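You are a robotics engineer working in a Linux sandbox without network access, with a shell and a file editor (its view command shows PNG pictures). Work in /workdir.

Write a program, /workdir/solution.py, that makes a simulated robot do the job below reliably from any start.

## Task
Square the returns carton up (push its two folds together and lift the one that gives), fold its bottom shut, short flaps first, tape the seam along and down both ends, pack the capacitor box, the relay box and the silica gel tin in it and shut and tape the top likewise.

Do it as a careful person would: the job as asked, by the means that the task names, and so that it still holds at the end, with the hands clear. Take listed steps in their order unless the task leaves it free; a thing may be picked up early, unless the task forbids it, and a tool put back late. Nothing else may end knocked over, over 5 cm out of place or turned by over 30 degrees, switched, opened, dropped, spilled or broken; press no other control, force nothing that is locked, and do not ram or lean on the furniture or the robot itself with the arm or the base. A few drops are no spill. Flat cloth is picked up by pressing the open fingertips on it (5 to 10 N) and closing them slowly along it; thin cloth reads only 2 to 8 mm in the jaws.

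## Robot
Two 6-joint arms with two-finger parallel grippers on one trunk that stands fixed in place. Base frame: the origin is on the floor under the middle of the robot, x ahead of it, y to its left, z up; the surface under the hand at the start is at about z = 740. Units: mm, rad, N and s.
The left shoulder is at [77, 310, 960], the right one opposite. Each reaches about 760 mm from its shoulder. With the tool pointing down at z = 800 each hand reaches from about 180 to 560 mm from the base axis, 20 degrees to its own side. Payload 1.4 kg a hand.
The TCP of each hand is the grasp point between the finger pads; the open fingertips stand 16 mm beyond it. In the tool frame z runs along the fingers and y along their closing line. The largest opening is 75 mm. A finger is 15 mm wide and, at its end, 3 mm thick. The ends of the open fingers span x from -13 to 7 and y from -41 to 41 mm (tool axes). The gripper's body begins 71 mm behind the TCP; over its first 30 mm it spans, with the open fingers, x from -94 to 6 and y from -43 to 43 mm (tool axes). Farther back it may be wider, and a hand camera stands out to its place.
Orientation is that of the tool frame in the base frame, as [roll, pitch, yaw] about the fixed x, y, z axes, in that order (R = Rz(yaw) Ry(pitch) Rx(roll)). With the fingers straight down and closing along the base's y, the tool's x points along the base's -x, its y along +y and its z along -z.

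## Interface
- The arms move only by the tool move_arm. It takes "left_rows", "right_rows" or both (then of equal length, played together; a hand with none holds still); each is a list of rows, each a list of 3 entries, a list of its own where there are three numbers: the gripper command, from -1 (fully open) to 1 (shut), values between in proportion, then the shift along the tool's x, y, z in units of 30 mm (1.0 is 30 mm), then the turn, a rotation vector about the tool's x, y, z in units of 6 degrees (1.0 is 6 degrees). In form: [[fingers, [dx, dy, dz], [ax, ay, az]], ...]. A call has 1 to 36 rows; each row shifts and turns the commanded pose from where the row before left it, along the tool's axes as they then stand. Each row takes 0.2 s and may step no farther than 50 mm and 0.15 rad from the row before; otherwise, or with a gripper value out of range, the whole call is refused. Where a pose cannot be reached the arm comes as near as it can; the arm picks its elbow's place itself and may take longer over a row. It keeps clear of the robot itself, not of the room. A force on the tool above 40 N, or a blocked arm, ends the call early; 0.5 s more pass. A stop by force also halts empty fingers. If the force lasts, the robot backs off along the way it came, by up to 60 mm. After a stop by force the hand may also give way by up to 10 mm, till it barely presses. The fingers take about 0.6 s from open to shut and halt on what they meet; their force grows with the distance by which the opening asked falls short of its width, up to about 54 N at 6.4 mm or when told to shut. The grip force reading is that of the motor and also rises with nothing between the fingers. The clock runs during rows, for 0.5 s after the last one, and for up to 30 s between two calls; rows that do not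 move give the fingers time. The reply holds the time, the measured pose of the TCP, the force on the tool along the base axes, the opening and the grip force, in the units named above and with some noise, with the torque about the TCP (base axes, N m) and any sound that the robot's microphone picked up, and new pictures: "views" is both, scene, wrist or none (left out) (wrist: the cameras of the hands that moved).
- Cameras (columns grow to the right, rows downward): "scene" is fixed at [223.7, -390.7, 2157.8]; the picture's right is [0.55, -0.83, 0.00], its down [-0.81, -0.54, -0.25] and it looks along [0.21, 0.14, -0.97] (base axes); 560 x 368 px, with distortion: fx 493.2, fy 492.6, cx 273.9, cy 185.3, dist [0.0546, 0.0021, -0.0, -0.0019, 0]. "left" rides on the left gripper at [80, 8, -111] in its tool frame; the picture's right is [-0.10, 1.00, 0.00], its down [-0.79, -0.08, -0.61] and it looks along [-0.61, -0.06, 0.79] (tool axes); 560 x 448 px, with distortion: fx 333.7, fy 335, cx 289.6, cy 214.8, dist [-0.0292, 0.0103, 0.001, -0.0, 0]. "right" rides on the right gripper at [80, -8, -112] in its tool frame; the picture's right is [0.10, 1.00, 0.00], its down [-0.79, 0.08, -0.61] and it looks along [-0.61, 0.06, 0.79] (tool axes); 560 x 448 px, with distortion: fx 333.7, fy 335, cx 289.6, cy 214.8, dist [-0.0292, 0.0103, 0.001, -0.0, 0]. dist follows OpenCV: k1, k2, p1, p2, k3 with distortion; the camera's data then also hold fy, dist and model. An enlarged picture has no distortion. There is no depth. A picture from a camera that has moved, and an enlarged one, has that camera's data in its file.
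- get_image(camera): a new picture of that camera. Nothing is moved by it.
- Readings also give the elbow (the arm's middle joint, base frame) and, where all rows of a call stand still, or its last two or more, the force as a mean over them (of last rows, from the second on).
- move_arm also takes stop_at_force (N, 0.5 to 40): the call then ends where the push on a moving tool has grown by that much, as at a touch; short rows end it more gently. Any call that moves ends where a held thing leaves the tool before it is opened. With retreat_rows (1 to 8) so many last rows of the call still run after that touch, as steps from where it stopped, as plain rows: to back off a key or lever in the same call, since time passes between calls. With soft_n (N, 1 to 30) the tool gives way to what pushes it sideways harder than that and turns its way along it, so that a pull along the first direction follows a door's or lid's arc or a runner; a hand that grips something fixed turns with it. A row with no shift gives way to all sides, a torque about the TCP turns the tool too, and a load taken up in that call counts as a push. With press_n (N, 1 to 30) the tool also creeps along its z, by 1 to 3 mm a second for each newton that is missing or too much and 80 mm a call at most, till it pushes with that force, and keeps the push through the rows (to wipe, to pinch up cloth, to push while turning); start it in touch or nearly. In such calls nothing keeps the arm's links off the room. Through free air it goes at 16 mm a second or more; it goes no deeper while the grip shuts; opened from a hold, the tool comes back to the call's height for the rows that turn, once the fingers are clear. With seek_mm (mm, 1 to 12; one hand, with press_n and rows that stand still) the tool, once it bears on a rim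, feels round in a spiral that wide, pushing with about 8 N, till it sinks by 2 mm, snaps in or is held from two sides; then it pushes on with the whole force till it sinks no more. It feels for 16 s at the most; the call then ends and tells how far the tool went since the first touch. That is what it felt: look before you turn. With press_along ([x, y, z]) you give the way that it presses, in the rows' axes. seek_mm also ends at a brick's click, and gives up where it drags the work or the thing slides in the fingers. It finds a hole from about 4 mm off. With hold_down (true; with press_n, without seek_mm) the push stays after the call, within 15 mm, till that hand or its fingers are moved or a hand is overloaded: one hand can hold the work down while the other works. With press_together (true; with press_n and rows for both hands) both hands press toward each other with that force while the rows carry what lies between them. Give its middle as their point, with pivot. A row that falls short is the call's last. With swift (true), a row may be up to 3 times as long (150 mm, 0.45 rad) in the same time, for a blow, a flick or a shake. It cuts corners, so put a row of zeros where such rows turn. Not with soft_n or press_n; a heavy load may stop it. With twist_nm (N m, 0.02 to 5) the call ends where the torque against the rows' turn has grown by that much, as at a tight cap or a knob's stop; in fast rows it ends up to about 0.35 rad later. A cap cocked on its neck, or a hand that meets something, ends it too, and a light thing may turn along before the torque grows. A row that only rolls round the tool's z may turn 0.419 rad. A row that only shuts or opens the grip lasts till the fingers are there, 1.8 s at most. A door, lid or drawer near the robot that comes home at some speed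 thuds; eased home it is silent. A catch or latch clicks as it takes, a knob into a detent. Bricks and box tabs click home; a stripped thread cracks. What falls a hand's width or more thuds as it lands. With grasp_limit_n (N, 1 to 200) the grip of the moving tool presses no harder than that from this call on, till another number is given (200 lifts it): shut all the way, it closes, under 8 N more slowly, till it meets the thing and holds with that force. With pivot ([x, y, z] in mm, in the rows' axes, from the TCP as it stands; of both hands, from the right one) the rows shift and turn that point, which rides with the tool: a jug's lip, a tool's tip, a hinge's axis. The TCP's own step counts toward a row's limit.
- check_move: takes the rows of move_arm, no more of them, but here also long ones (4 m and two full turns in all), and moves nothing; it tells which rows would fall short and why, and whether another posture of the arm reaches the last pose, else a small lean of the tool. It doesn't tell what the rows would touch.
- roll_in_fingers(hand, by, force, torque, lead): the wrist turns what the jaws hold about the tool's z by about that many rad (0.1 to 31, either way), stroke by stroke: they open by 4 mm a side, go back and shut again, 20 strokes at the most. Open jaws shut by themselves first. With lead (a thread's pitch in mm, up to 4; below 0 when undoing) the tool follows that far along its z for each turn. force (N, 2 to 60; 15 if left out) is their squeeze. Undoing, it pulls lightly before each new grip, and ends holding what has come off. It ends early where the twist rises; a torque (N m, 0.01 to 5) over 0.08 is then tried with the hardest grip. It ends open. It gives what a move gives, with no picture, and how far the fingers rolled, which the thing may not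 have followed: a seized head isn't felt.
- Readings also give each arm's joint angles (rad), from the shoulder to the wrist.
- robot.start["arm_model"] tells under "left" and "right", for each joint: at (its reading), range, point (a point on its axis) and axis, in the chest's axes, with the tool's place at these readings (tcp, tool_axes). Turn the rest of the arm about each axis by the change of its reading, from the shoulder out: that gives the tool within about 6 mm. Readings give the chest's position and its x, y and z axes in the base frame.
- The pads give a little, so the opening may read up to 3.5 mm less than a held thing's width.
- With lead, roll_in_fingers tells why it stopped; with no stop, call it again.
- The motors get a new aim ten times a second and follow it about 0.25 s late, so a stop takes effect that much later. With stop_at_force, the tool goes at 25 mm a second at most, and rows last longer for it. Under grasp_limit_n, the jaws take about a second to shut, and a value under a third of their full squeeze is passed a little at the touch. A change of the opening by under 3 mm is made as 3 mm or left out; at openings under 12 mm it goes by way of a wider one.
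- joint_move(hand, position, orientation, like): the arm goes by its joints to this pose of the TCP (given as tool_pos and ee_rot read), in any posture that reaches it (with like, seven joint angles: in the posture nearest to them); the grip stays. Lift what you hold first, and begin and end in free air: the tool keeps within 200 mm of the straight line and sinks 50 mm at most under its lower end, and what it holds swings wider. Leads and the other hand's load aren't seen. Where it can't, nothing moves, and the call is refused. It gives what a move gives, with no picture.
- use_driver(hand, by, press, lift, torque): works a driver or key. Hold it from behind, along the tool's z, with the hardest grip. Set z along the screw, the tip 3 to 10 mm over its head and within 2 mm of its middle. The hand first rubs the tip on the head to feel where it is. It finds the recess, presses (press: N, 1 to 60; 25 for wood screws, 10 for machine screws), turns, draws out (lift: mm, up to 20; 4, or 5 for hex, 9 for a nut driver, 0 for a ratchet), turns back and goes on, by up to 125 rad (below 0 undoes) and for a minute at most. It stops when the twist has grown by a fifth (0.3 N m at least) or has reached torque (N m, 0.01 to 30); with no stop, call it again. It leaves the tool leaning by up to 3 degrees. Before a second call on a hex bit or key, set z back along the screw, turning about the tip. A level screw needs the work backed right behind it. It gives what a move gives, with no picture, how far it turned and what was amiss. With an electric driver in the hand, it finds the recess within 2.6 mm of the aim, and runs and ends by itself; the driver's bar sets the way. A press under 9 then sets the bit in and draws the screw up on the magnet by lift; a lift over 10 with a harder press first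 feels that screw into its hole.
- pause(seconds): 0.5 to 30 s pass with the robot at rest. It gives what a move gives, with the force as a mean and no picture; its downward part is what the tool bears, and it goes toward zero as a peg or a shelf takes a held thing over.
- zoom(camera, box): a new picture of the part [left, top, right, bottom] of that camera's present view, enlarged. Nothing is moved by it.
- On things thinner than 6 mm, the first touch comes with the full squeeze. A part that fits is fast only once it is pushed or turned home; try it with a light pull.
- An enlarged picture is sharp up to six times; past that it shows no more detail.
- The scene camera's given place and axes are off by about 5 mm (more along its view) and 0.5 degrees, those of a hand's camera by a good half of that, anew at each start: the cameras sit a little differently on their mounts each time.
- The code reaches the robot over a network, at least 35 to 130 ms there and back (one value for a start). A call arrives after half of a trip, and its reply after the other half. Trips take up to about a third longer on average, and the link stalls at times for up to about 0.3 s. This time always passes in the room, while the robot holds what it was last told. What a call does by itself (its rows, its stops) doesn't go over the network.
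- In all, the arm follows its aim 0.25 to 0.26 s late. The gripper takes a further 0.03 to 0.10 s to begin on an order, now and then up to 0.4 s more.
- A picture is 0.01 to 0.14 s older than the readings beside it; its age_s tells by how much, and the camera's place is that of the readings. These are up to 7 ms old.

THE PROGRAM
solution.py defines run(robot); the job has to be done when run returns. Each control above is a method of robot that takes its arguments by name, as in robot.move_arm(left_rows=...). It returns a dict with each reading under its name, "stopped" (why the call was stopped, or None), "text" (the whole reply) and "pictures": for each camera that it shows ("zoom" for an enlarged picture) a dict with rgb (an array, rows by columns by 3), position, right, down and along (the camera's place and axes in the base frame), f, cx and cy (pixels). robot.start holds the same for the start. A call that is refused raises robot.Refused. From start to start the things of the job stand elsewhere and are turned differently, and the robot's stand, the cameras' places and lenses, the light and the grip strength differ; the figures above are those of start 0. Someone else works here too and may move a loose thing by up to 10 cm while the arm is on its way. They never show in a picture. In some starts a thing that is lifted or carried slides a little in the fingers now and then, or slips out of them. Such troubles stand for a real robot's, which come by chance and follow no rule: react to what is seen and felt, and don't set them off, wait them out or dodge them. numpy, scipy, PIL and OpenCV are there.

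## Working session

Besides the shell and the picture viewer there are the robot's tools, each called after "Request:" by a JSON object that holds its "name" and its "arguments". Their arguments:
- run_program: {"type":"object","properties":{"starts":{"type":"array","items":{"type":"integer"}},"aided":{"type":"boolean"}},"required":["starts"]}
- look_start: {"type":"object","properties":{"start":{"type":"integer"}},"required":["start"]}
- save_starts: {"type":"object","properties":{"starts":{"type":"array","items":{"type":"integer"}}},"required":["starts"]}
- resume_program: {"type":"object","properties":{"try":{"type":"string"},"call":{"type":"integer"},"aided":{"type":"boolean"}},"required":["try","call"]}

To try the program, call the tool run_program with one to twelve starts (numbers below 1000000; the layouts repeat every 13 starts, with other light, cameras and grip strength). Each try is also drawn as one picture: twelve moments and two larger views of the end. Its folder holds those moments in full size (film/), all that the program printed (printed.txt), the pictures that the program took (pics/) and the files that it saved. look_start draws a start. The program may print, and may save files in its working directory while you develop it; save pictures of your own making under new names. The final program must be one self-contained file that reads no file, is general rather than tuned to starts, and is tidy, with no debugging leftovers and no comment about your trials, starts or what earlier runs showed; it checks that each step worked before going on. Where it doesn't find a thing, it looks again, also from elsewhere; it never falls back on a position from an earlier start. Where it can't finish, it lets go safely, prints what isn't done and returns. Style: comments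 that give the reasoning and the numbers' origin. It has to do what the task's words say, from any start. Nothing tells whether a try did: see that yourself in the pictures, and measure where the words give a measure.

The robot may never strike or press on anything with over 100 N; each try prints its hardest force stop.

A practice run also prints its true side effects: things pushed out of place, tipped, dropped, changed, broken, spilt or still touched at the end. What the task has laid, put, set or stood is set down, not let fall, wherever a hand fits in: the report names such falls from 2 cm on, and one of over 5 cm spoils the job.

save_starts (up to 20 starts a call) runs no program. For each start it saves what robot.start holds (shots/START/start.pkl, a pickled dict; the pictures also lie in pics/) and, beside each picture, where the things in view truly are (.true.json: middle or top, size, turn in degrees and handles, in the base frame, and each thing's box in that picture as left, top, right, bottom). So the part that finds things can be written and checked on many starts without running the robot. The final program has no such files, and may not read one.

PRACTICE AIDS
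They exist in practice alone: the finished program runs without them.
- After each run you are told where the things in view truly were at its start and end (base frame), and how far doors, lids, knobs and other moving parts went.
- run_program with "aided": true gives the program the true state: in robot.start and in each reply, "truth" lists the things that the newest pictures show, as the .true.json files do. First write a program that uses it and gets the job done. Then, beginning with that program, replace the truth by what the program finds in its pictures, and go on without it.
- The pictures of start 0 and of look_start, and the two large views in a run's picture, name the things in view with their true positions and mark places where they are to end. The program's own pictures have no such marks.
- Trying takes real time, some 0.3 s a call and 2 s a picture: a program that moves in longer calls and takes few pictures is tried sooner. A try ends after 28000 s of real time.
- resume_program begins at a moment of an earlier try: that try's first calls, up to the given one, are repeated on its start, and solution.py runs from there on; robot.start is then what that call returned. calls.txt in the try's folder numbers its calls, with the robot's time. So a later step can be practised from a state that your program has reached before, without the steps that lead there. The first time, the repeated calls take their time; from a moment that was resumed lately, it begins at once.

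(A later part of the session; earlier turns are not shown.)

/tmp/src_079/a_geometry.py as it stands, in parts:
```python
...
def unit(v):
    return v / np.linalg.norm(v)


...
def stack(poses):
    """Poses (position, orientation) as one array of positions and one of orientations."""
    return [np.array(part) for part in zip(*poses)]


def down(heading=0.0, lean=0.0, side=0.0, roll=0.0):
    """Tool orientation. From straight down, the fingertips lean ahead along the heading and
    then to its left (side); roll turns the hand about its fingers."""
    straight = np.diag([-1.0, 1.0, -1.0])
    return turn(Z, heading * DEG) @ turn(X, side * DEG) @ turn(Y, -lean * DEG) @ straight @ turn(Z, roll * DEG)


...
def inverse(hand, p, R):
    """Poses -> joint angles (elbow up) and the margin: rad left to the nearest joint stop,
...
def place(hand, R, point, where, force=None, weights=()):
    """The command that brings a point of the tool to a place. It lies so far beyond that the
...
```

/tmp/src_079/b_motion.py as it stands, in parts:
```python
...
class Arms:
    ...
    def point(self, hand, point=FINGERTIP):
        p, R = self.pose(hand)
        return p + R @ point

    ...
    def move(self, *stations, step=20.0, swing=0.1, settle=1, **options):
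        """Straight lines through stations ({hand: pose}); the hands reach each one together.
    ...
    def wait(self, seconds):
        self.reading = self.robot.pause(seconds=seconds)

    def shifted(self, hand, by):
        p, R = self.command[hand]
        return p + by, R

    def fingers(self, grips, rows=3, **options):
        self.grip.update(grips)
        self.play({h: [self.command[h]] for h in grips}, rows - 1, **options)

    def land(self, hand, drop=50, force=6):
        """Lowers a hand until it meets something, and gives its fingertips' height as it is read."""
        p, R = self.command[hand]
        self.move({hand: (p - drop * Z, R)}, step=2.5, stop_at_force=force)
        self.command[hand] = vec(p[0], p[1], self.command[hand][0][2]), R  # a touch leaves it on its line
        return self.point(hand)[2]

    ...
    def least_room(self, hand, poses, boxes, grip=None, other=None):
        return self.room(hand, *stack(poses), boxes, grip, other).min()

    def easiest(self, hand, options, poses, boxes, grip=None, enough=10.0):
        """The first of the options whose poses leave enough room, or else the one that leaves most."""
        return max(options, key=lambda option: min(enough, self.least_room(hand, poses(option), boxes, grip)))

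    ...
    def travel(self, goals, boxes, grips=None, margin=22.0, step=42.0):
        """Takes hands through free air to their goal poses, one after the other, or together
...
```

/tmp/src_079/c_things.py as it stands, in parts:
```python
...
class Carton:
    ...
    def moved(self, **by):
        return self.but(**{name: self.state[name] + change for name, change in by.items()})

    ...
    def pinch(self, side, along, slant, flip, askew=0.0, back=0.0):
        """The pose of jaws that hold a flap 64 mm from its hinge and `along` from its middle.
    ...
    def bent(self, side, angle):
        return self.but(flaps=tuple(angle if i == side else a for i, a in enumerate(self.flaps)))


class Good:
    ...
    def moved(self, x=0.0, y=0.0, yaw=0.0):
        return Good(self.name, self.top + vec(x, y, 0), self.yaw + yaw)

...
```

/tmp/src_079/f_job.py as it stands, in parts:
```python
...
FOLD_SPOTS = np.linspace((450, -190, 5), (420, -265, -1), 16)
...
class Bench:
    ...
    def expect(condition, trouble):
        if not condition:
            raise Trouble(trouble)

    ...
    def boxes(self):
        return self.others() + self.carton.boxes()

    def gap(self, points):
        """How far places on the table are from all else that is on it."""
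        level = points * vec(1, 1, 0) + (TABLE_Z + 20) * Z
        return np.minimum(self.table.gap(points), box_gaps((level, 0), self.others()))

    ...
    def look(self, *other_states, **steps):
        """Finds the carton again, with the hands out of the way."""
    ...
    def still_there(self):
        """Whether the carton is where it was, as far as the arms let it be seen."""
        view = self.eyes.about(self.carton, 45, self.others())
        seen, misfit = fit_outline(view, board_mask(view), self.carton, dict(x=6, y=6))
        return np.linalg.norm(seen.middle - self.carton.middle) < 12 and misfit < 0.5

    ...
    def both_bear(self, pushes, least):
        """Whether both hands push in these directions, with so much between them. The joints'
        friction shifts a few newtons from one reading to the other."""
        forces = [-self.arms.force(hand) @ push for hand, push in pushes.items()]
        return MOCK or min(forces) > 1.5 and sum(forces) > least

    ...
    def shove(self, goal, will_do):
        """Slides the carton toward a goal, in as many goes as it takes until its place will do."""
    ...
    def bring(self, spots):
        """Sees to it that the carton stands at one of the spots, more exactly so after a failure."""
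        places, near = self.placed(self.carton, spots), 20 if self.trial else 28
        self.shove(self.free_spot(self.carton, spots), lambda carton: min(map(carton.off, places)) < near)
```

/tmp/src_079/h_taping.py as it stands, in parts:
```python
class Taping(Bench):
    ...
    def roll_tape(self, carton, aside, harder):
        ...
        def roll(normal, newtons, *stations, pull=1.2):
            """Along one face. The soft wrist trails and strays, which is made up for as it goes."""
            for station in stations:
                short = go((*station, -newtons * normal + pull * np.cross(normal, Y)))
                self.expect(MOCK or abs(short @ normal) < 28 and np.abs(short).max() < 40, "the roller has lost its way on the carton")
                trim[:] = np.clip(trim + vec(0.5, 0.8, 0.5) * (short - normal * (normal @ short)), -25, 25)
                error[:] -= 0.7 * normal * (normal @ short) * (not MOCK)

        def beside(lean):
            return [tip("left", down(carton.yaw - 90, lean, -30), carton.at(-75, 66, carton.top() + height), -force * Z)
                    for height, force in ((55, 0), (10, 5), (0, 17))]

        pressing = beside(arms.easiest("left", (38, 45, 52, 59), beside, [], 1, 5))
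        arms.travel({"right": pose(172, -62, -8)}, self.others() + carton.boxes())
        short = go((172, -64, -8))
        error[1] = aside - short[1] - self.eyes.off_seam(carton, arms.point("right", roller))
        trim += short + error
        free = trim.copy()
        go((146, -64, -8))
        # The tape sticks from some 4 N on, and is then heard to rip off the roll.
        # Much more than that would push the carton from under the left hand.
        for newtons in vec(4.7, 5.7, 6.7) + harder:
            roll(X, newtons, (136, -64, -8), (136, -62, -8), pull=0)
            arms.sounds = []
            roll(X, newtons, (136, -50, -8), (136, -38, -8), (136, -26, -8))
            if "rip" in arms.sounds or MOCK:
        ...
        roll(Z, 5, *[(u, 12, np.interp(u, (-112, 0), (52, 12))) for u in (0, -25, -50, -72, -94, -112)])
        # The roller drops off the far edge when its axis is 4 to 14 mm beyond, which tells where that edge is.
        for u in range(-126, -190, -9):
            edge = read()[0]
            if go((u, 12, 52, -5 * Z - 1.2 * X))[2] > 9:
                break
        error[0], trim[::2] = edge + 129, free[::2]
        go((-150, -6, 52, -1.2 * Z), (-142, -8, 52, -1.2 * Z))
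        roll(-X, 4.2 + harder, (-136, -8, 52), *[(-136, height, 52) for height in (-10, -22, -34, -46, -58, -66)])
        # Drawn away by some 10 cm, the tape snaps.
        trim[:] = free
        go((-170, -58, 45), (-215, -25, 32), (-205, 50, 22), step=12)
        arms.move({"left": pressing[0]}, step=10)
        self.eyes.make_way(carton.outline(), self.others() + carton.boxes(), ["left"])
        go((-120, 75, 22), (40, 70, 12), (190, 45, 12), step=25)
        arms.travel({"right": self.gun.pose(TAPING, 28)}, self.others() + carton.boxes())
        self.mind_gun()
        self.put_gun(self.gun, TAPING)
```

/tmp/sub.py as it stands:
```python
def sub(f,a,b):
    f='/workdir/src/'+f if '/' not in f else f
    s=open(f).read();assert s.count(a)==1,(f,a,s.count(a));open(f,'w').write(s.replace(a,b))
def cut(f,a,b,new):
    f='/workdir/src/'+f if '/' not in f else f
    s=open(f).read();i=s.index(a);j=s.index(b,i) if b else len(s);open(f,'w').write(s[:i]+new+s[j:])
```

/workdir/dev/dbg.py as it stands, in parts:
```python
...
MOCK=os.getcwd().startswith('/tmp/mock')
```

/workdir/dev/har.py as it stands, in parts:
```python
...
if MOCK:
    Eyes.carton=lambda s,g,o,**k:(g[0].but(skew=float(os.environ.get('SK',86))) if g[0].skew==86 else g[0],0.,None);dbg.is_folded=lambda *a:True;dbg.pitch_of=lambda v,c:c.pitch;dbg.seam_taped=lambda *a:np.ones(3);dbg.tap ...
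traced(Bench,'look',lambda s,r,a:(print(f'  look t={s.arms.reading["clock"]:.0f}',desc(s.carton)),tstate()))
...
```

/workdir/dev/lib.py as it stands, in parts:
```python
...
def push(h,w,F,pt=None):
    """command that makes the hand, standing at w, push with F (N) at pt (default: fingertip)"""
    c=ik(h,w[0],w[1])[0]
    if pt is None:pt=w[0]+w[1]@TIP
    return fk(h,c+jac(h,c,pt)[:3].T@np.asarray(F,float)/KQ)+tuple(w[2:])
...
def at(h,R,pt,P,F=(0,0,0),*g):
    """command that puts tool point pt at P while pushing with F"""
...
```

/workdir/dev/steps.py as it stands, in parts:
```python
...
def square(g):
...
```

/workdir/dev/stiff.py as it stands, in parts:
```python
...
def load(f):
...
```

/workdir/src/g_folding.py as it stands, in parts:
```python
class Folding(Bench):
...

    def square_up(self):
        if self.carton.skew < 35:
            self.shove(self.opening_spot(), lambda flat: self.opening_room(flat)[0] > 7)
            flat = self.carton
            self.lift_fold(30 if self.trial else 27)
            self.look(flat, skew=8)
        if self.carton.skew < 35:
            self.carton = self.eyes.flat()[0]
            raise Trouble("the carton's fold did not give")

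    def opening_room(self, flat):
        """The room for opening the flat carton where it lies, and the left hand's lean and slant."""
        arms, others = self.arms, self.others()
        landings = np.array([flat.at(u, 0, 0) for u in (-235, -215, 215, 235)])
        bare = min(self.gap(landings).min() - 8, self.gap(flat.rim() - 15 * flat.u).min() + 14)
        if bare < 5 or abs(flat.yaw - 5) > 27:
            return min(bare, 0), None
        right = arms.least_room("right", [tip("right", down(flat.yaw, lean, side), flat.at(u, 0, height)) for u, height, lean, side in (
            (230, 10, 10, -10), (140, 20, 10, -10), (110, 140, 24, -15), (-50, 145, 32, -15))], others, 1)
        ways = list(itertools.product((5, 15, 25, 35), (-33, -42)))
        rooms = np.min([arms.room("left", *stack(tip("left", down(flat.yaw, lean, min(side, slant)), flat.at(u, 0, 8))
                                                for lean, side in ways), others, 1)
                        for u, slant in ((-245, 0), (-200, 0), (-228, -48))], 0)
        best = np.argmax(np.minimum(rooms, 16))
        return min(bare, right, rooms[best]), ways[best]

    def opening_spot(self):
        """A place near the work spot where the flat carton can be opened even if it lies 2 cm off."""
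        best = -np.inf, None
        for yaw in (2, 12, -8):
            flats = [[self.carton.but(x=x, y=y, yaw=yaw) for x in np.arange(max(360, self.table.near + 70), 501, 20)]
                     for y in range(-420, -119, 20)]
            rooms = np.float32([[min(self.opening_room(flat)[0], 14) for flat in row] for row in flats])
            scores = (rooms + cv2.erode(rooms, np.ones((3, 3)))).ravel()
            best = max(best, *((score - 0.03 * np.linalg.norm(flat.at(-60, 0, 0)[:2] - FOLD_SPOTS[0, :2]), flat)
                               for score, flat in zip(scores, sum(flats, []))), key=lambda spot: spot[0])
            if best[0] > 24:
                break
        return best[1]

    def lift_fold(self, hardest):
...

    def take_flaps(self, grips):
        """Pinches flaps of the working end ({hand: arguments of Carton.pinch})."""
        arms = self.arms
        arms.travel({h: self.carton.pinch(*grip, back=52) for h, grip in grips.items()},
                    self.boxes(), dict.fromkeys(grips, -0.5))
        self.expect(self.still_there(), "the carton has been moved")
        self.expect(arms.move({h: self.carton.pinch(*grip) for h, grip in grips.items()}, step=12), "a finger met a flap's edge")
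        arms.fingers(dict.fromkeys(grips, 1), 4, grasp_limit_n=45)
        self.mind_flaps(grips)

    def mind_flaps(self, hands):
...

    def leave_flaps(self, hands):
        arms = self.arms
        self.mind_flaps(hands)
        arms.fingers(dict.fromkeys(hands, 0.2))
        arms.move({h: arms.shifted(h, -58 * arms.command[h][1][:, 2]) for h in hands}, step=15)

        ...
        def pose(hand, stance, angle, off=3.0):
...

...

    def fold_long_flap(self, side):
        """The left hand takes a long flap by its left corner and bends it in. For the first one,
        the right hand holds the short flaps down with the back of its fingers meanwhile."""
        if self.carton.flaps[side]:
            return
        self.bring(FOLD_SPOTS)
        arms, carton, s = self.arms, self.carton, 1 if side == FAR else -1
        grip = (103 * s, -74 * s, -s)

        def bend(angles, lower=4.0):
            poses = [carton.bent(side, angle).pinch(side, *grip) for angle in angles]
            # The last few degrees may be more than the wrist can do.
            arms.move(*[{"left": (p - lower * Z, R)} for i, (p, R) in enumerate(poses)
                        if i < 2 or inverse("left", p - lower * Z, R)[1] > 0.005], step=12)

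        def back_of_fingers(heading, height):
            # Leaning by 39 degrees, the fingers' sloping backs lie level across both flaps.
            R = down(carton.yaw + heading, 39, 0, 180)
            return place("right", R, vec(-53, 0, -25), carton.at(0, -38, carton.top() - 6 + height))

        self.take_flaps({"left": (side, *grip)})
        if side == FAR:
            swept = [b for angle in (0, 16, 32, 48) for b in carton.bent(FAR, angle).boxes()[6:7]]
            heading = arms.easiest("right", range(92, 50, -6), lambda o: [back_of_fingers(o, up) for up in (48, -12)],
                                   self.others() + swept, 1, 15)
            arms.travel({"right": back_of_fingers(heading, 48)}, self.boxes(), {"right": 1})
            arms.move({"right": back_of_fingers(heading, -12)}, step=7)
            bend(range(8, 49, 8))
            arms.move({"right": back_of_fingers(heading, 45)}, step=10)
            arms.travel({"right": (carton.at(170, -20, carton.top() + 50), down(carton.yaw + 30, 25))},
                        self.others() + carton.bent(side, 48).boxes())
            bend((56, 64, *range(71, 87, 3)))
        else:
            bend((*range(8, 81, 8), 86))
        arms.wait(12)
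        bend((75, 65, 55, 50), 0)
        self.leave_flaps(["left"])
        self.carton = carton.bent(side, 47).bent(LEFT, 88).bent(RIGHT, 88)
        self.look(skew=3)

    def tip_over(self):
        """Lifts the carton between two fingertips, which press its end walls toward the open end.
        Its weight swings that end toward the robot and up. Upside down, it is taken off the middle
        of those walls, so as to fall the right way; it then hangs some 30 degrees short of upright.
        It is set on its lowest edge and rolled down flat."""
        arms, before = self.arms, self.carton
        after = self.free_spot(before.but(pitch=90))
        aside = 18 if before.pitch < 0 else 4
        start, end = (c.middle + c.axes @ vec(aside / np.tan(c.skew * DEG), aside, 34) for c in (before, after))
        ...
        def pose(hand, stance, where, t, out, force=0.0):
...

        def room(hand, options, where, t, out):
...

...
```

```bash
cd /workdir; for d in runs/079_start60 runs/079_start62 runs/071_start39 runs/071_start44; do echo $d; grep -A1 "bend:.*F=\[.* [12][0-9]\]" $d/out.txt | grep -v "^--" | cut -c1-130; done; python3 - <<'E'
import sys; sys.path.insert(0,'dev')
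from dbg import *
for s in (57,60,62):
    job=pickle.load(open(f'runs/079_start{s}/ck_6.pkl','rb'))[0];c=job.carton;print(s,c.state,c.top())
    for side,sg in((FAR,1),(NEAR,-1)):
        print([ (a,np.round(c.bent(side,a).pinch(side,103*sg,-74*sg,-sg)[0]-c.at(0,0,c.top())).tolist(),round(float(inverse('left',*c.bent(side,a).pinch(side,103*sg,-74*sg,-sg))[1]),2)) for a in (48,64,75,86)])
E
```

```text
runs/079_start60
  bend:215 t=230 | l [ 470 -117  954] e=[-2 -2 25] F=[-3  6 15] w=3.1
   T  KBF=78 [ 367 -205  885] y4 t84 mid=[ 454. -202.] FTF=-6 LBF=90 LW=88 RBF=90
  bend:215 t=267 | l [ 421 -119  941] e=[ 2  1 13] F=[ 0  3 10] w=2.7
   T  KBF=44 [ 377 -211  880] y7 t90 mid=[ 463. -201.] FBF=80 LBF=89 LW=90 RBF=89
  bend:215 t=847 | l [ 455 -108  858] e=[-3 -1 13] F=[-2  4 12] w=3.1
   T  KBF=89 cap[ 409 -163  773]y-87t3 [ 524 -193  803] y3 t92 mid=[ 437. -199.] FBF=90 FTF=82 LBF=90 LTF=89 LW=89 rel[ 484 -143  
  bend:215 t=884 | l [ 416 -119  860] e=[ 4  0 15] F=[-1  3 12] w=2.9
   T  KBF=89 KTF=79 cap[ 424 -163  772]y-86t2 [ 541 -191  796] y4 t89 mid=[ 454. -198.] FBF=90 FTF=47 LBF=90 LTF=89 LW=89 rel[ 500
runs/079_start62
  bend:215 t=247 | l [ 468 -117  947] e=[-2 -1 19] F=[-3  4 11] w=2.9
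   T  KBF=80 [ 365 -206  883] y3 t82 mid=[ 452. -205.] FTF=-6 LBF=89 LW=88 RBF=90
  bend:215 t=283 | l [ 432 -114  939] e=[ 4  0 11] F=[ 1  0 10] w=2.6
   T  KBF=44 [ 373 -208  880] y5 t90 mid=[ 460. -201.] FBF=81 FTF=6 LBF=89 LW=89 RBF=89
runs/071_start39
runs/071_start44
  bend:237 t=213 | l [471 -90 964] e=[-3 -1 34] F=[-2  3 15] w=3.2
   T  KBF=78 KTF=6 [ 386 -208  888] y14 t83 mid=[ 471. -189.] FBF=-13 FTF=-4 LBF=96 LW=89 RBF=89
  bend:237 t=250 | l [ 424 -108  948] e=[ 1  1 20] F=[-2  4 13] w=2.8
   T  KBF=41 KTF=11 [ 421 -217  884] y19 t90 mid=[ 503. -188.] FBF=76 LBF=89 LW=90 RBF=89
57 {'x': np.float64(447.53650561020277), 'y': np.float64(-209.58165942955821), 'yaw': np.float64(2.7114531675596036), 'pitch': 90, 'skew': np.float64(91.61613614541818), 'flaps': (0, 88, 47, 88), 'under': (0, 0, 0, 0)} 189.0
[(48, [34.0, 107.0, 41.0], 0.78), (64, [24.0, 107.0, 26.0], 0.66), (75, [20.0, 106.0, 15.0], 0.48), (86, [18.0, 106.0, 2.0], 0.3)]
[(48, [-44.0, 99.0, 41.0], 0.41), (64, [-34.0, 99.0, 26.0], 0.33), (75, [-30.0, 99.0, 15.0], 0.29), (86, [-28.0, 99.0, 2.0], 0.27)]
60 {'x': np.float64(452.3978800050179), 'y': np.float64(-202.86659480318966), 'yaw': np.float64(5.912324509292305), 'pitch': 90, 'skew': np.float64(90.49606556309767), 'flaps': (0, 88, 47, 88), 'under': (0, 0, 0, 0)} 189.0
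[(48, [29.0, 107.0, 41.0], 0.82), (64, [19.0, 106.0, 26.0], 0.64), (75, [14.0, 106.0, 15.0], 0.45), (86, [12.0, 106.0, 2.0], 0.28)]
[(48, [-50.0, 98.0, 41.0], 0.46), (64, [-40.0, 99.0, 26.0], 0.37), (75, [-36.0, 99.0, 15.0], 0.33), (86, [-34.0, 99.0, 2.0], 0.31)]
62 {'x': np.float64(459.3973298051192), 'y': np.float64(-201.60376839713047), 'yaw': np.float64(4.464425733775419), 'pitch': 90, 'skew': np.float64(87.85144355509325), 'flaps': (0, 88, 47, 88), 'under': (0, 0, 0, 0)} 189.0
[(48, [31.0, 103.0, 41.0], 0.76), (64, [22.0, 102.0, 26.0], 0.67), (75, [17.0, 101.0, 15.0], 0.48), (86, [15.0, 101.0, 2.0], 0.31)]
[(48, [-48.0, 103.0, 41.0], 0.42), (64, [-38.0, 104.0, 26.0], 0.33), (75, [-33.0, 104.0, 15.0], 0.29), (86, [-31.0, 104.0, 2.0], 0.27)]
```

```bash
cd /workdir; sed -n '/^== 15/,$p' runs/079_start60/out.txt | grep -v "^   fit\|back_off\|land\|WARN\|put_gun\|take_gun\|slide" | sed 's/np.float64//g; s/cap\[[^]]*\]y[-0-9]*t[0-9]*//; s/rel\[.*//' | awk '/^   T/{if(p!=$0)print; p=$0; next} {print}' | head -75 | cut -c1-140
```

```text
== 15 tape the top call=407 t=905 real=1642 cpu=30
  shove C(450,-180,y39,p90,s88) -> C(450,-180,y39,p90,s88) [(array([-124.,    0.,   68.]), array([ 0.8,  0. , -0.6])), (array([124.,   0.,  
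  look t=929 C(458,-176,y35,p90,s88)
   T  KBF=89 KTF=45  [ 525 -123  792] y35 t89 mid=[ 454. -174.] FTF=47 LBF=90 LTF=88 LW=89 
  tape:68 t=940 | l [ 446 -154  849] e=[ 32 -39  46] F=[ 0  1 18]
   T  KBF=89 KTF=90  [ 524 -124  794] y35 t91 mid=[ 453. -175.] FBF=90 FTF=86 LBF=90 LTF=90 LW=89 
       [172 -64  -8] short [ 4. -2. -4.] F [-2. -1.  0.] trim [0. 0. 0.] err [0. 0. 0.] 18
       [146 -64  -8] short [ 0. 52.  0.] F [2. 1. 1.] trim [  4. -54.  -4.] err [  0. -53.   0.] 18
       [136 -64  -8] short [ 5. 48. -6.] F [ 0. -0. -1.] trim [  4. -54.  -4.] err [  0. -53.   0.] 18
Trying to tape the top: the roller has lost its way on the carton.
   T  KBF=90 KTF=53  [ 528 -111  792] y40 t90 mid=[ 462. -168.] FBF=90 FTF=50 LBF=90 LTF=88 LW=89 gun[ 267. -222.  -77.] y47 t0 
   T  KBF=90 KTF=53  [ 528 -111  792] y40 t90 mid=[ 462. -168.] FBF=90 FTF=50 LBF=90 LTF=88 LW=89 gun[ 268. -221.  -77.] y47 t0 
   T  KBF=90 KTF=53  [ 528 -111  792] y40 t90 mid=[ 462. -168.] FBF=90 FTF=50 LBF=90 LTF=88 LW=89 
  look t=994 C(466,-170,y41,p90,s88)
   T  KBF=90 KTF=53  [ 528 -111  792] y40 t90 mid=[ 462. -168.] FTF=50 LTF=88 LW=89 
  shove C(450,-180,y39,p90,s88) -> C(450,-180,y39,p90,s88) [(array([ 0., 89., 68.]), array([ 0.7, -0.6, -0.4])), (array([  0., -89.,  68.]),
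  look t=1016 C(449,-180,y39,p90,s88)
   T  KBF=90 KTF=53  [ 513 -124  792] y39 t90 mid=[ 446. -180.] FBF=90 FTF=50 LBF=90 LTF=88 LW=89 
  tape:68 t=1027 | l [ 423 -151  843] e=[ 21 -30  40] F=[-3  7 23]
   T  KBF=90 KTF=90  [ 512 -124  793] y39 t90 mid=[ 445. -180.] FBF=90 FTF=89 LBF=90 LTF=90 LW=89 
       [172 -64  -8] short [ 4. -3. -6.] F [ 0. -1.  1.] trim [0. 0. 0.] err [0. 0. 0.] 18
       [146 -64  -8] short [1. 1. 3.] F [1. 1. 0.] trim [ 4. -2. -6.] err [0. 1. 0.] 18
   | heard: rip
       [136 -64  -8] short [ 6. -5. -3.] F [ 6. -0.  1.] trim [ 4. -2. -6.] err [0. 1. 0.] 19
       [136 -62  -8] short [ 2. -4. -2.] F [ 7.  2. -0.] trim [ 4. -5. -8.] err [-4.  1.  0.] 19
   | heard: snap, rip
       [136 -50  -8] short [ 1. -1. -0.] F [ 4.  1. -2.] trim [ 4. -8. -9.] err [-5.  1.  0.] 1
   | heard: rip
       [136 -38  -8] short [ 0. -0. -0.] F [ 5.  1. -1.] trim [  4. -10.  -9.] err [-5.  1.  0.] 2
       [136 -26  -8] short [ 0.  0. -1.] F [ 4.  0. -1.] trim [  4. -10.  -9.] err [-6.  1.  0.] 2
   | heard: rip
       [136 -14  -8] short [ 0. -0. -0.] F [ 5. -0. -1.] trim [  4.  -9. -10.] err [-6.  1.  0.] 3
       [136  -3  -8] short [ 1. -1. -0.] F [ 6. -0.  1.] trim [  4.  -9. -10.] err [-6.  1.  0.] 3
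   | heard: rip
       [110  22   0] short [17. 10.  3.] F [0. 0. 0.] trim [  4. -10.  -6.] err [-7.  1.  0.] 4
   | heard: rip
       [110  12   2] short [17.  9.  2.] F [1. 0. 5.] trim [  4. -10.  -6.] err [-7.  1.  0.] 5
       [110  12   2] short [ 8. -1.  2.] F [-2. -3.  6.] trim [12. -3. -6.] err [-7.  1. -1.] 5
       [90 12  8] short [-7. -2.  0.] F [ 2. -1.  8.] trim [16. -4. -6.] err [-7.  1. -3.] 5
   | heard: rip
       [68 12  8] short [-11.  -1.   0.] F [ 2. -0.  7.] trim [13. -5. -6.] err [-7.  1. -3.] 6
   | heard: rip
       [46 12  8] short [-6. -2. -1.] F [2. 0. 6.] trim [ 7. -6. -6.] err [-7.  1. -3.] 7
   | heard: rip
       [25 12  8] short [-0. -1. -0.] F [2. 1. 7.] trim [ 4. -8. -6.] err [-7.  1. -2.] 8
       [25 12  8] short [-5.  1. -0.] F [-0.  0.  7.] trim [ 4. -8. -6.] err [-7.  1. -2.] 8
  roll_tape:143 t=1075 | l [ 398 -117  869] e=[-2  2 -2] F=[ 0 -1  0]
  roll_tape:144 t=1078 | l [ 399 -117  870] e=[-2  2  0] F=[ 0  0 -2]
  roll_tape:145 t=1083 | l [456 -79 849] e=[  2 -22  34] F=[-2  3 20]
   | heard: rip
       [ 0. 12. 12.] short [ 2. -1. -1.] F [ 1. -0.  6.] trim [ 2. -8. -6.] err [-6.  1. -2.] 9
   | heard: rip
       [-25.  12.  21.] short [ 2. -1. -1.] F [1. 1. 6.] trim [ 2. -9. -6.] err [-6.  1. -1.] 10
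   | heard: rip
       [-50.  12.  30.] short [ 5. -0. -1.] F [ 0. -2.  5.] trim [ 3. -9. -6.] err [-6.  1. -0.] 11
   | heard: rip
       [-72.  12.  38.] short [-1.  1.  0.] F [ 1. -1.  8.] trim [ 6. -9. -6.] err [-6.  1. -0.] 12
   | heard: rip
       [-94.  12.  46.] short [-1.  2.  0.] F [ 2. -1.  7.] trim [ 5. -9. -6.] err [-6.  1. -0.] 13
   | heard: rip
       [-112.   12.   52.] short [-2.  3.  1.] F [ 1. -1.  8.] trim [ 5. -8. -6.] err [-6.  1. -0.] 14
       [-126   12   52] short [-5.  2.  0.] F [ 2. -2.  8.] trim [ 4. -5. -6.] err [-6.  1. -1.] 14
       [-135   12   52] short [21. -1. 25.] F [ 1. -1.  0.] trim [ 4. -5. -6.] err [-6.  1. -1.] 14
       [-142   -8   52] short [2. 4. 9.] F [-2.  1. -0.] trim [ 4. -5. -6.] err [ 3.  1. -1.] 14
   | heard: rip
       [-136   -8   52] short [4. 1. 9.] F [-5. -1.  1.] trim [ 4. -5. -6.] err [ 3.  1. -1.] 15
       [-136  -10   52] short [2. 0. 5.] F [-4. -1. -1.] trim [ 4. -4. -2.] err [ 0.  1. -1.] 15
       [-136  -22   52] short [1. 0. 0.] F [-4.  1.  2.] trim [ 4. -4.  0.] err [-1.  1. -1.] 15
       [-136  -34   52] short [ 0.  0. -1.] F [-5. -1.  2.] trim [ 4. -4.  0.] err [-1.  1. -1.] 15
       [-136  -46   52] short [ 0.  0. -1.] F [-6.  0.  2.] trim [ 4. -4. -0.] err [-2.  1. -1.] 15
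       [-136  -58   52] short [ 1.  1. -0.] F [-4. -0.  2.] trim [ 4. -3. -1.] err [-2.  1. -1.] 15
       [-136  -66   52] short [0. 0. 1.] F [-3. -1.  2.] trim [ 4. -3. -1.] err [-2.  1. -1.] 15
   | heard: snap
       [-205   50   22] short [-5.  1.  5.] F [-1.  0. -0.] trim [ 4. -2. -6.] err [-3.  1. -1.] 15
  roll_tape:159 t=1119 | l [451 -77 900] e=[-2  3 -1] F=[ 2 -2  1]
```

```bash
cd /workdir; sed -n '/^== 9/,$p' runs/079_start62/out.txt | grep -v "^   fit\|back_off\|land\|WARN\|slide" | head -30 | cut -c1-190; cd runs/079_start62; ls v*rim.jpg | tail -12
```

```text
== 9 pack the capacitor box call=246 t=525 real=1096 cpu=21
  look t=525 C(450,-188,y4,p90,s87)
   T  KBF=90 cap[579 131 769]y138t7 [ 530 -182  792] y4 t90 mid=[ 443. -188.] FBF=90 LBF=90 LW=90 rel[448 200 766]y-92t0 RBF=90 sil[369 128 771]y-112t0
   grip (0, 25, 0) [10.6 29.8 37.1 12.6  0.  -0. ]
   grip 23 (180, 30, 0) [390.  20. 786.] 0 (0, 30, 0)
   rim v038_rim cap([554 152 791],y142) 0.32
Trying to pack the capacitor box: the capacitor box is not where it was.
  look t=534 C(450,-188,y4,p90,s87)
   T  KBF=90 cap[579 131 769]y138t7 [ 530 -182  792] y4 t90 mid=[ 443. -188.] FBF=90 LBF=90 rel[448 200 766]y-92t0 RBF=90 RW=90 sil[369 128 771]y-112t0
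  look t=539 C(450,-187,y4,p90,s87)
   T  cap[579 131 769]y138t7 [ 530 -182  792] y4 t90 mid=[ 443. -188.] LBF=90 LW=90 rel[448 200 766]y-92t0 RBF=90 sil[369 128 771]y-112t0
   rim v042_rim cap([589 129 788],y137) 0.93
   grip (0, 25, 0) [10.4 29.6 37.1 12.6  0.   0. ]
   grip 23 (180, 30, 0) [390.  20. 786.] 0 (0, 30, 0)
   rim v043_rim cap([553 155 792],y143) 0.31
Trying to pack the capacitor box: the capacitor box is not where it was.
  look t=551 C(450,-187,y4,p90,s87)
   T  cap[579 131 769]y138t7 [ 530 -182  792] y4 t90 mid=[ 443. -188.] LBF=90 LW=90 rel[448 200 766]y-92t0 RBF=90 sil[369 128 771]y-112t0
  look t=552 C(450,-187,y4,p90,s87)
   T  cap[579 131 769]y138t7 [ 530 -182  792] y4 t90 mid=[ 443. -188.] LBF=90 LW=90 rel[448 200 766]y-92t0 RBF=90 sil[369 128 771]y-112t0
   rim v047_rim cap([589 129 788],y138) 0.93
   grip (0, 25, 0) [10.3 29.6 37.1 12.6  0.  -0. ]
   grip 23 (180, 30, 0) [390.  20. 786.] 0 (0, 30, 0)
   rim v048_rim cap([554 154 792],y142) 0.30
Trying to pack the capacitor box: the capacitor box is not where it was.
  look t=564 C(450,-187,y4,p90,s87)
   T  cap[579 131 769]y138t7 [ 530 -182  792] y4 t90 mid=[ 443. -188.] LBF=90 LW=90 rel[448 200 766]y-92t0 RBF=90 sil[369 128 771]y-112t0
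  look t=565 C(450,-187,y4,p90,s87)
   T  cap[579 131 769]y138t7 [ 530 -182  792] y4 t90 mid=[ 443. -188.] LBF=90 LW=90 rel[448 200 766]y-92t0 RBF=90 sil[369 128 771]y-112t0
   rim v052_rim cap([589 129 788],y137) 0.93
v002_rim.jpg
v003_rim.jpg
v004_rim.jpg
v038_rim.jpg
v042_rim.jpg
v043_rim.jpg
v047_rim.jpg
v048_rim.jpg
v052_rim.jpg
v053_rim.jpg
v057_rim.jpg
v058_rim.jpg
```

```bash
cd /workdir; sed -n '/^== 15/,$p' runs/079_start60/out.txt | grep "taped\|      tape\|Trying\|home" | cut -c1-200; ls runs/079_start60/v*tip.jpg | tr '\n' ' '; python3 - <<'E'
import cv2,glob,numpy as np
f=['runs/079_start62/v038_rim.jpg','runs/079_start62/v042_rim.jpg']+sorted(glob.glob('runs/079_start60/v*tip.jpg'))[5:9]
ims=[cv2.resize(cv2.imread(x),(560,420)) for x in f]
cv2.imwrite('/tmp/a.png',np.vstack([np.hstack(ims[:3]),np.hstack(ims[3:6])]))
E
```

```text
Trying to tape the top: the roller has lost its way on the carton.
      tape 0.56 [1.3 1.3 1.3 1.3 1.3 1.3 1.3 1.3 1.4 1.4 1.4 1.4 1.4 1.4 1.4 1.4 1.4 1.4 1.4 1.4 1.4 1.4]
      tape 0.62 [ 0.4  0.6  1.3  1.3  1.3  1.2  1.3  1.3  1.3  1.3  1.3  1.3 -0.2 -0.2]
      tape 0.68 [ 0.6  0.9  1.6  1.6  1.6  1.6  1.6  1.6  1.6  1.6  1.6  1.5  0.1 -0.1]
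      taped 1.0 [57, 100]
Trying to tape the top: the tape does not cover the seam and both ends.
      tape 0.55 [1.3 1.3 1.3 1.3 1.3 1.3 1.3 1.4 1.4 1.4 1.4 1.4 1.4 1.4 1.4 1.4 1.4 1.4 1.4 1.4 1.4 1.4]
      tape 0.62 [ 0.5  0.6  1.4  1.4  1.3  1.3  1.4  1.4  1.4  1.4  1.4  1.4 -0.1 -0.2]
      tape 0.67 [ 0.   0.3  1.   1.2  1.3  1.4  1.5  1.5  1.5  1.5  1.5  1.4  0.3 -0.1]
      taped 1.0 [102, 97]
      home [ 464.2 -652.1  769. ] 8.176118631556287 [ 483.8 -652.4  769. ] 10.3760342228226
runs/079_start60/v005_tip.jpg runs/079_start60/v006_tip.jpg runs/079_start60/v026_tip.jpg runs/079_start60/v028_tip.jpg runs/079_start60/v029_tip.jpg runs/079_start60/v059_tip.jpg runs/079_start60/v067_tip.jpg runs/079_start60/v069_tip.jpg runs/079_start60/v070_tip.jpg runs/079_start60/v076_tip.jpg runs/079_start60/v078_tip.jpg runs/079_start60/v079_tip.jpg 
```

View /tmp/a.png

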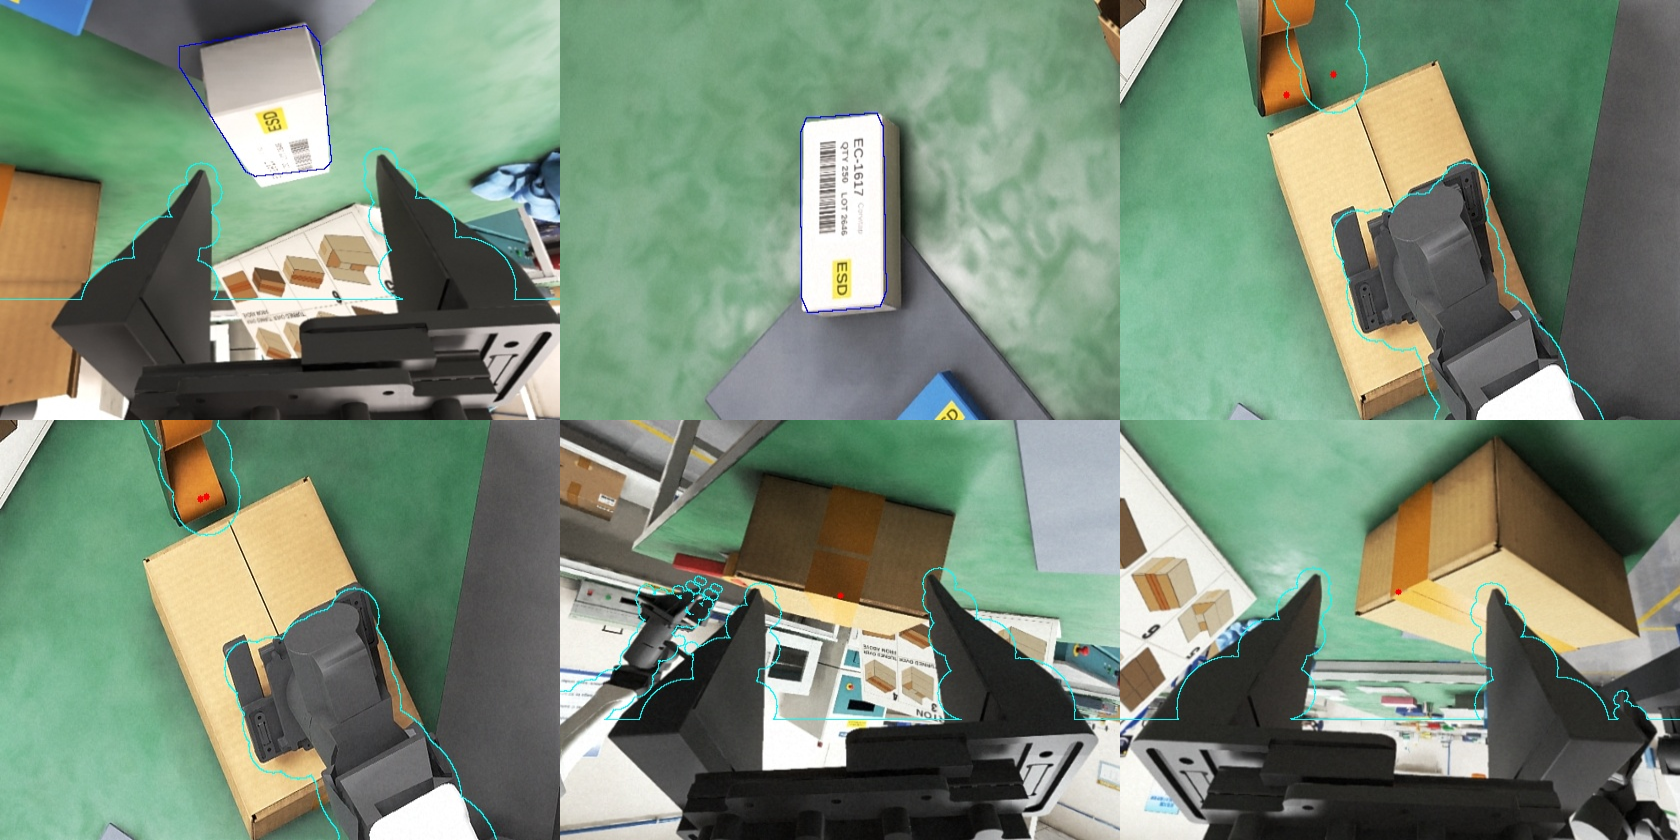

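```bash
cd /workdir; python3 - <<'E'
import sys; sys.path.insert(0,'dev')
from sub import *
cut('g_folding.py','    def square_up(self):','    def take_flaps','''    def square_up(self):
        if self.carton.skew < 35:
            self.shove(self.opening_spot(), lambda flat: self.opening_room(flat)[0] > 7)
            flat = self.carton
            self.lift_fold(30 if self.trial else 27)
            self.look(flat, skew=8)
        self.expect(self.carton.skew >= 35, "the carton's fold did not give")

    def opening_room(self, flat):
        """The room for opening the flat carton where it lies, and the left hand's lean and slant."""
        arms, others = self.arms, self.others()
        landings = np.array([flat.at(u, 0, 0) for u in (-235, -215, 215, 235)])
        bare = min(self.gap(landings).min() - 8, self.gap(flat.rim() - 15 * flat.u).min() + 14)
        if bare < 5 or abs(flat.yaw - 5) > 27:
            return min(bare, 0), None
        right = arms.least_room("right", [tip("right", down(flat.yaw, lean, side), flat.at(u, 0, height)) for u, height, lean, side in (
            (230, 10, 10, -10), (140, 20, 10, -10), (110, 140, 24, -15), (-50, 145, 32, -15))], others, 1)
        ways = list(itertools.product((5, 15, 25, 35), (-33, -42)))
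        poses = [stack(tip("left", down(flat.yaw, lean, min(side, slant)), flat.at(u, 0, 8)) for lean, side in ways)
                 for u, slant in ((-245, 0), (-200, 0), (-228, -48))]
        # In an arm that is nearly stretched, the joints' friction reads as a large force and stops the push.
        rooms = np.min([arms.room("left", *pose, others, 1) for pose in poses] + [100 * inverse("left", *poses[1])[1] - 14], 0)
        best = np.argmax(np.minimum(rooms, 16))
        return min(bare, right, rooms[best]), ways[best]

    def opening_spot(self):
        """A place near the work spot where the flat carton can be opened even if it lies 2 cm off."""
        best = -np.inf, None
        for yaw in (2, 12, 20, -8):
            flats = [[self.carton.but(x=x, y=y, yaw=yaw) for x in np.arange(max(360, self.table.near + 70), 501, 20)]
                     for y in range(-420, -119, 20)]
            rooms = np.float32([[min(self.opening_room(flat)[0], 14) for flat in row] for row in flats])
            scores = (rooms + cv2.erode(rooms, np.ones((3, 3)))).ravel()
            best = max(best, *((score - 0.03 * np.linalg.norm(flat.at(-60, 0, 0)[:2] - FOLD_SPOTS[0, :2]), flat)
                               for score, flat in zip(scores, sum(flats, []))), key=lambda spot: spot[0])
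            if best[0] > 24:
                break
        return best[1]

    def lift_fold(self, hardest):
        """The left fingertip stands against the left fold. The right one pushes the other fold toward
        it and lifts. The walls buckle under some 20 N, and that fold swings up on its 170 mm wall."""
        arms, flat, u = self.arms, self.carton, self.carton.u
        ajar = flat.skew > 11  # after a go that was broken off; it then needs no hard push
        start, pad = flat.skew if ajar else 2.0, vec(-3, 5, 6)
        left = flat.at(-141 - 85 * np.cos(start * DEG), 0, 1)
        right = flat.at(310 - 85 * np.cos(start * DEG), 0, 0)  # where that fold would lie if it were flat
        lean, side = self.opening_room(flat)[1]

        def poses(angle, force=None, inward=0.0, out=0.0, up=0.0):
            if force is None:  # the toggle's push falls off quickly as the wall rises
                force = np.interp(angle, (6.5, 9.2, 9.9, 10.5, 12, 20, 30, 45, 75), (13, 16, hardest, 19, 15, 9, 7, 5, 3))
            fold = (inward + 170 * (1 - np.cos(angle * DEG))) * -u + (4 + 168 * np.sin(angle * DEG)) * Z
            # The right finger overhangs a little: it then bears on the upper wall, which buckles soonest.
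            R = down(flat.yaw, np.interp(angle, (10, 90), (10, 32)), np.interp(angle, (10, 60), (-10, -15)))
            held = down(flat.yaw, lean, np.interp(angle, (60, 105), (side, -48)))
            return {"left": tip("left", held, left - out * u + up * Z, 0.85 * force * u - max(3.5, 0.3 * force) * (up == 0) * Z),
                    "right": place("right", R, pad, right + fold + out * u + up * Z, -force * unit(410 * u + fold))}

        def swing(angles, step=12):
            """Along its finger the left arm is so stiff that a few millimetres make 30 N, and the tip's
            reading drifts by that much as load and slant change. So its aim follows that reading."""
            left[:] = arms.point("left")
            return arms.move(*[poses(max(angle, start)) for angle in angles], step=step)

        def span():
            return np.linalg.norm(arms.point("right", pad) - arms.point("left"))

        arms.travel(poses(2, 0, up=22), self.boxes(), dict(left=1, right=1))
        self.expect(self.still_there(), "the carton has been moved")
        left[2] += arms.land("left") - TABLE_Z
        right[2] += arms.land("right") - TABLE_Z
        # The slanted left finger would dig into the mat if it slid, so the carton is pushed up to it.
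        arms.move(poses(start, 0), poses(start, 3, 20), poses(start, 5, 38), poses(start, 5 if ajar else 11, 38), step=5, settle=3)
        gave, before = ajar or self.both_bear(dict(left=u, right=-u), 7.5), span()
        right += u * ((arms.point("right", pad) - right) @ u + 170 * (1 - np.cos(start * DEG)))
        # The folds of a carton that has not opened stay as far apart; at 40 degrees they are 23 mm closer.
        gave = (gave and (ajar or swing((6.5, 9.2), 3) and swing((9.9, 9.9, 9.9), 3))
                and swing((*np.arange(10.5, 21, 1.5), *range(22, 41, 3))) and (ajar or 11 < before - span() < 45))
        # A crease springs back by a good third of its bend, so the walls are taken well beyond square.
        if (gave or MOCK) and all(swing(range(angle, angle + 13, 3)) for angle in range(46, 107, 15)):
            arms.wait(8)
            for angle in (113, 93):
                swing(range(angle, angle - 20, -4), 10)
            arms.move({"left": arms.shifted("left", -20 * u + 25 * Z), "right": arms.shifted("right", 70 * u + 10 * Z)}, step=10)
            self.carton = flat.moved(x=-88 * u[0], y=-88 * u[1]).but(skew=75)
        else:
            # The fingertips draw back level at first, or the left one would lift its fold.
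            for out, up in ((20, 2), (25, 40)):
                arms.move({h: (p - (out + 20 * (h == "right")) * SIDE[h] * u + up * Z, R) for h in HANDS for p, R in [arms.pose(h)]}, step=6)

''')
sub('f_job.py',"        self.carton = carton\n        self.table.update","        self.carton = carton.but(skew=max(carton.skew, 2))\n        self.table.update")
cut('g_folding.py','    def fold_long_flap(self, side):','    def tip_over','''    def fold_long_flap(self, side):
        """The left hand takes a long flap by its left corner and bends it in. For the first one, the
        right hand holds the short flaps down with the back of its fingers meanwhile. From 62 degrees
        on, the lower jaw would meet the wall, so the right fingertip takes over and presses it flat."""
        if self.carton.flaps[side]:
            return
        self.bring(FOLD_SPOTS)
        arms, carton, s = self.arms, self.carton, 1 if side == FAR else -1
        grip = (103 * s, -74 * s, -s)

        def bend(*angles):
            arms.move(*[{"left": carton.bent(side, angle).pinch(side, *grip)} for angle in angles], step=12)

        def back_of_fingers(heading, height):
            # Leaning by 39 degrees, the fingers' sloping backs lie level across both flaps.
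            R = down(carton.yaw + heading, 39, 0, 180)
            return place("right", R, vec(-53, 0, -25), carton.at(0, -38, carton.top() - 6 + height))

        def fingertip(stance, height, force=0.0):
            return tip("right", down(carton.yaw + stance[0], *stance[1:]), carton.at(35, 40 * s, carton.top() + height), -force * Z)

        self.take_flaps({"left": (side, *grip)})
        if side == FAR:
            swept = [b for angle in (0, 16, 32, 48) for b in carton.bent(FAR, angle).boxes()[6:7]]
            heading = arms.easiest("right", range(92, 50, -6), lambda o: [back_of_fingers(o, up) for up in (48, -12)],
                                   self.others() + swept, 1, 15)
            arms.travel({"right": back_of_fingers(heading, 48)}, self.boxes(), {"right": 1})
            arms.move({"right": back_of_fingers(heading, -12)}, step=7)
        bend(*range(8, 49, 8))
        if side == FAR:
            arms.move({"right": back_of_fingers(heading, 45)}, step=10)
        bend(55, 62)
        self.carton = carton.bent(LEFT, 88).bent(RIGHT, 88).bent(side, 62)
        left_half = box(carton.at(-250, 0, 300), (400, 600, 600), carton.frame)
        stance = arms.easiest("right", itertools.product((60, 90, 30, 0), (25, 35, 15, 45), (0, 15, -15)),
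                              lambda stance: [fingertip(stance, height) for height in (70, 0)],
                              self.others() + self.carton.bent(side, 90).boxes() + [left_half], 1, 15)
        arms.travel({"right": fingertip(stance, 70)}, self.boxes(), {"right": 1})
        arms.move({"right": fingertip(stance, 26, 1)}, step=8)
        self.leave_flaps(["left"], 0.5)
        arms.move({"right": fingertip(stance, 0, 11)}, step=5)
        arms.wait(12)
        arms.move({"right": fingertip(stance, 70)}, step=10)
        self.carton = self.carton.bent(side, 51)
        self.look(skew=3)

''')
sub('g_folding.py','''    def leave_flaps(self, hands):
        arms = self.arms
        self.mind_flaps(hands)
        arms.fingers(dict.fromkeys(hands, 0.2))''','''    def leave_flaps(self, hands, grip=0.2):
        arms = self.arms
        self.mind_flaps(hands)
        arms.fingers(dict.fromkeys(hands, grip))''')
sub('h_taping.py','''        trim += short + error
''','''        self.expect(abs(error[1]) < 30, "the tape gun has turned in the fingers")
        trim += short
''')
sub('h_taping.py','''        roll(-X, 4.2 + harder, (-136, -8, 52), *[(-136, height, 52) for height in (-10, -22, -34, -46, -58, -66)])
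''','''        roll(-X, 4.4 + harder, *[(-136, height, 52) for height in (-8, -10, -22, -34)])
        roll(-X, 5.2 + harder, *[(-136, height, 52) for height in (-46, -58, -66)])
''')
E
grep -n "skew == 86\|skew==86" dev/*.py | cut -c1-80; sed -i "s/g\[0\].skew==86/g[0].skew==75/; s/'SK',86/'SK',70/" dev/har.py; ls runs/*/v*_rim.pkl | wc -l; ls shots | wc -l
```

```text
dev/har.py:65:    Eyes.carton=lambda s,g,o,**k:(g[0].but(skew=float(os.environ.g
231
33
```

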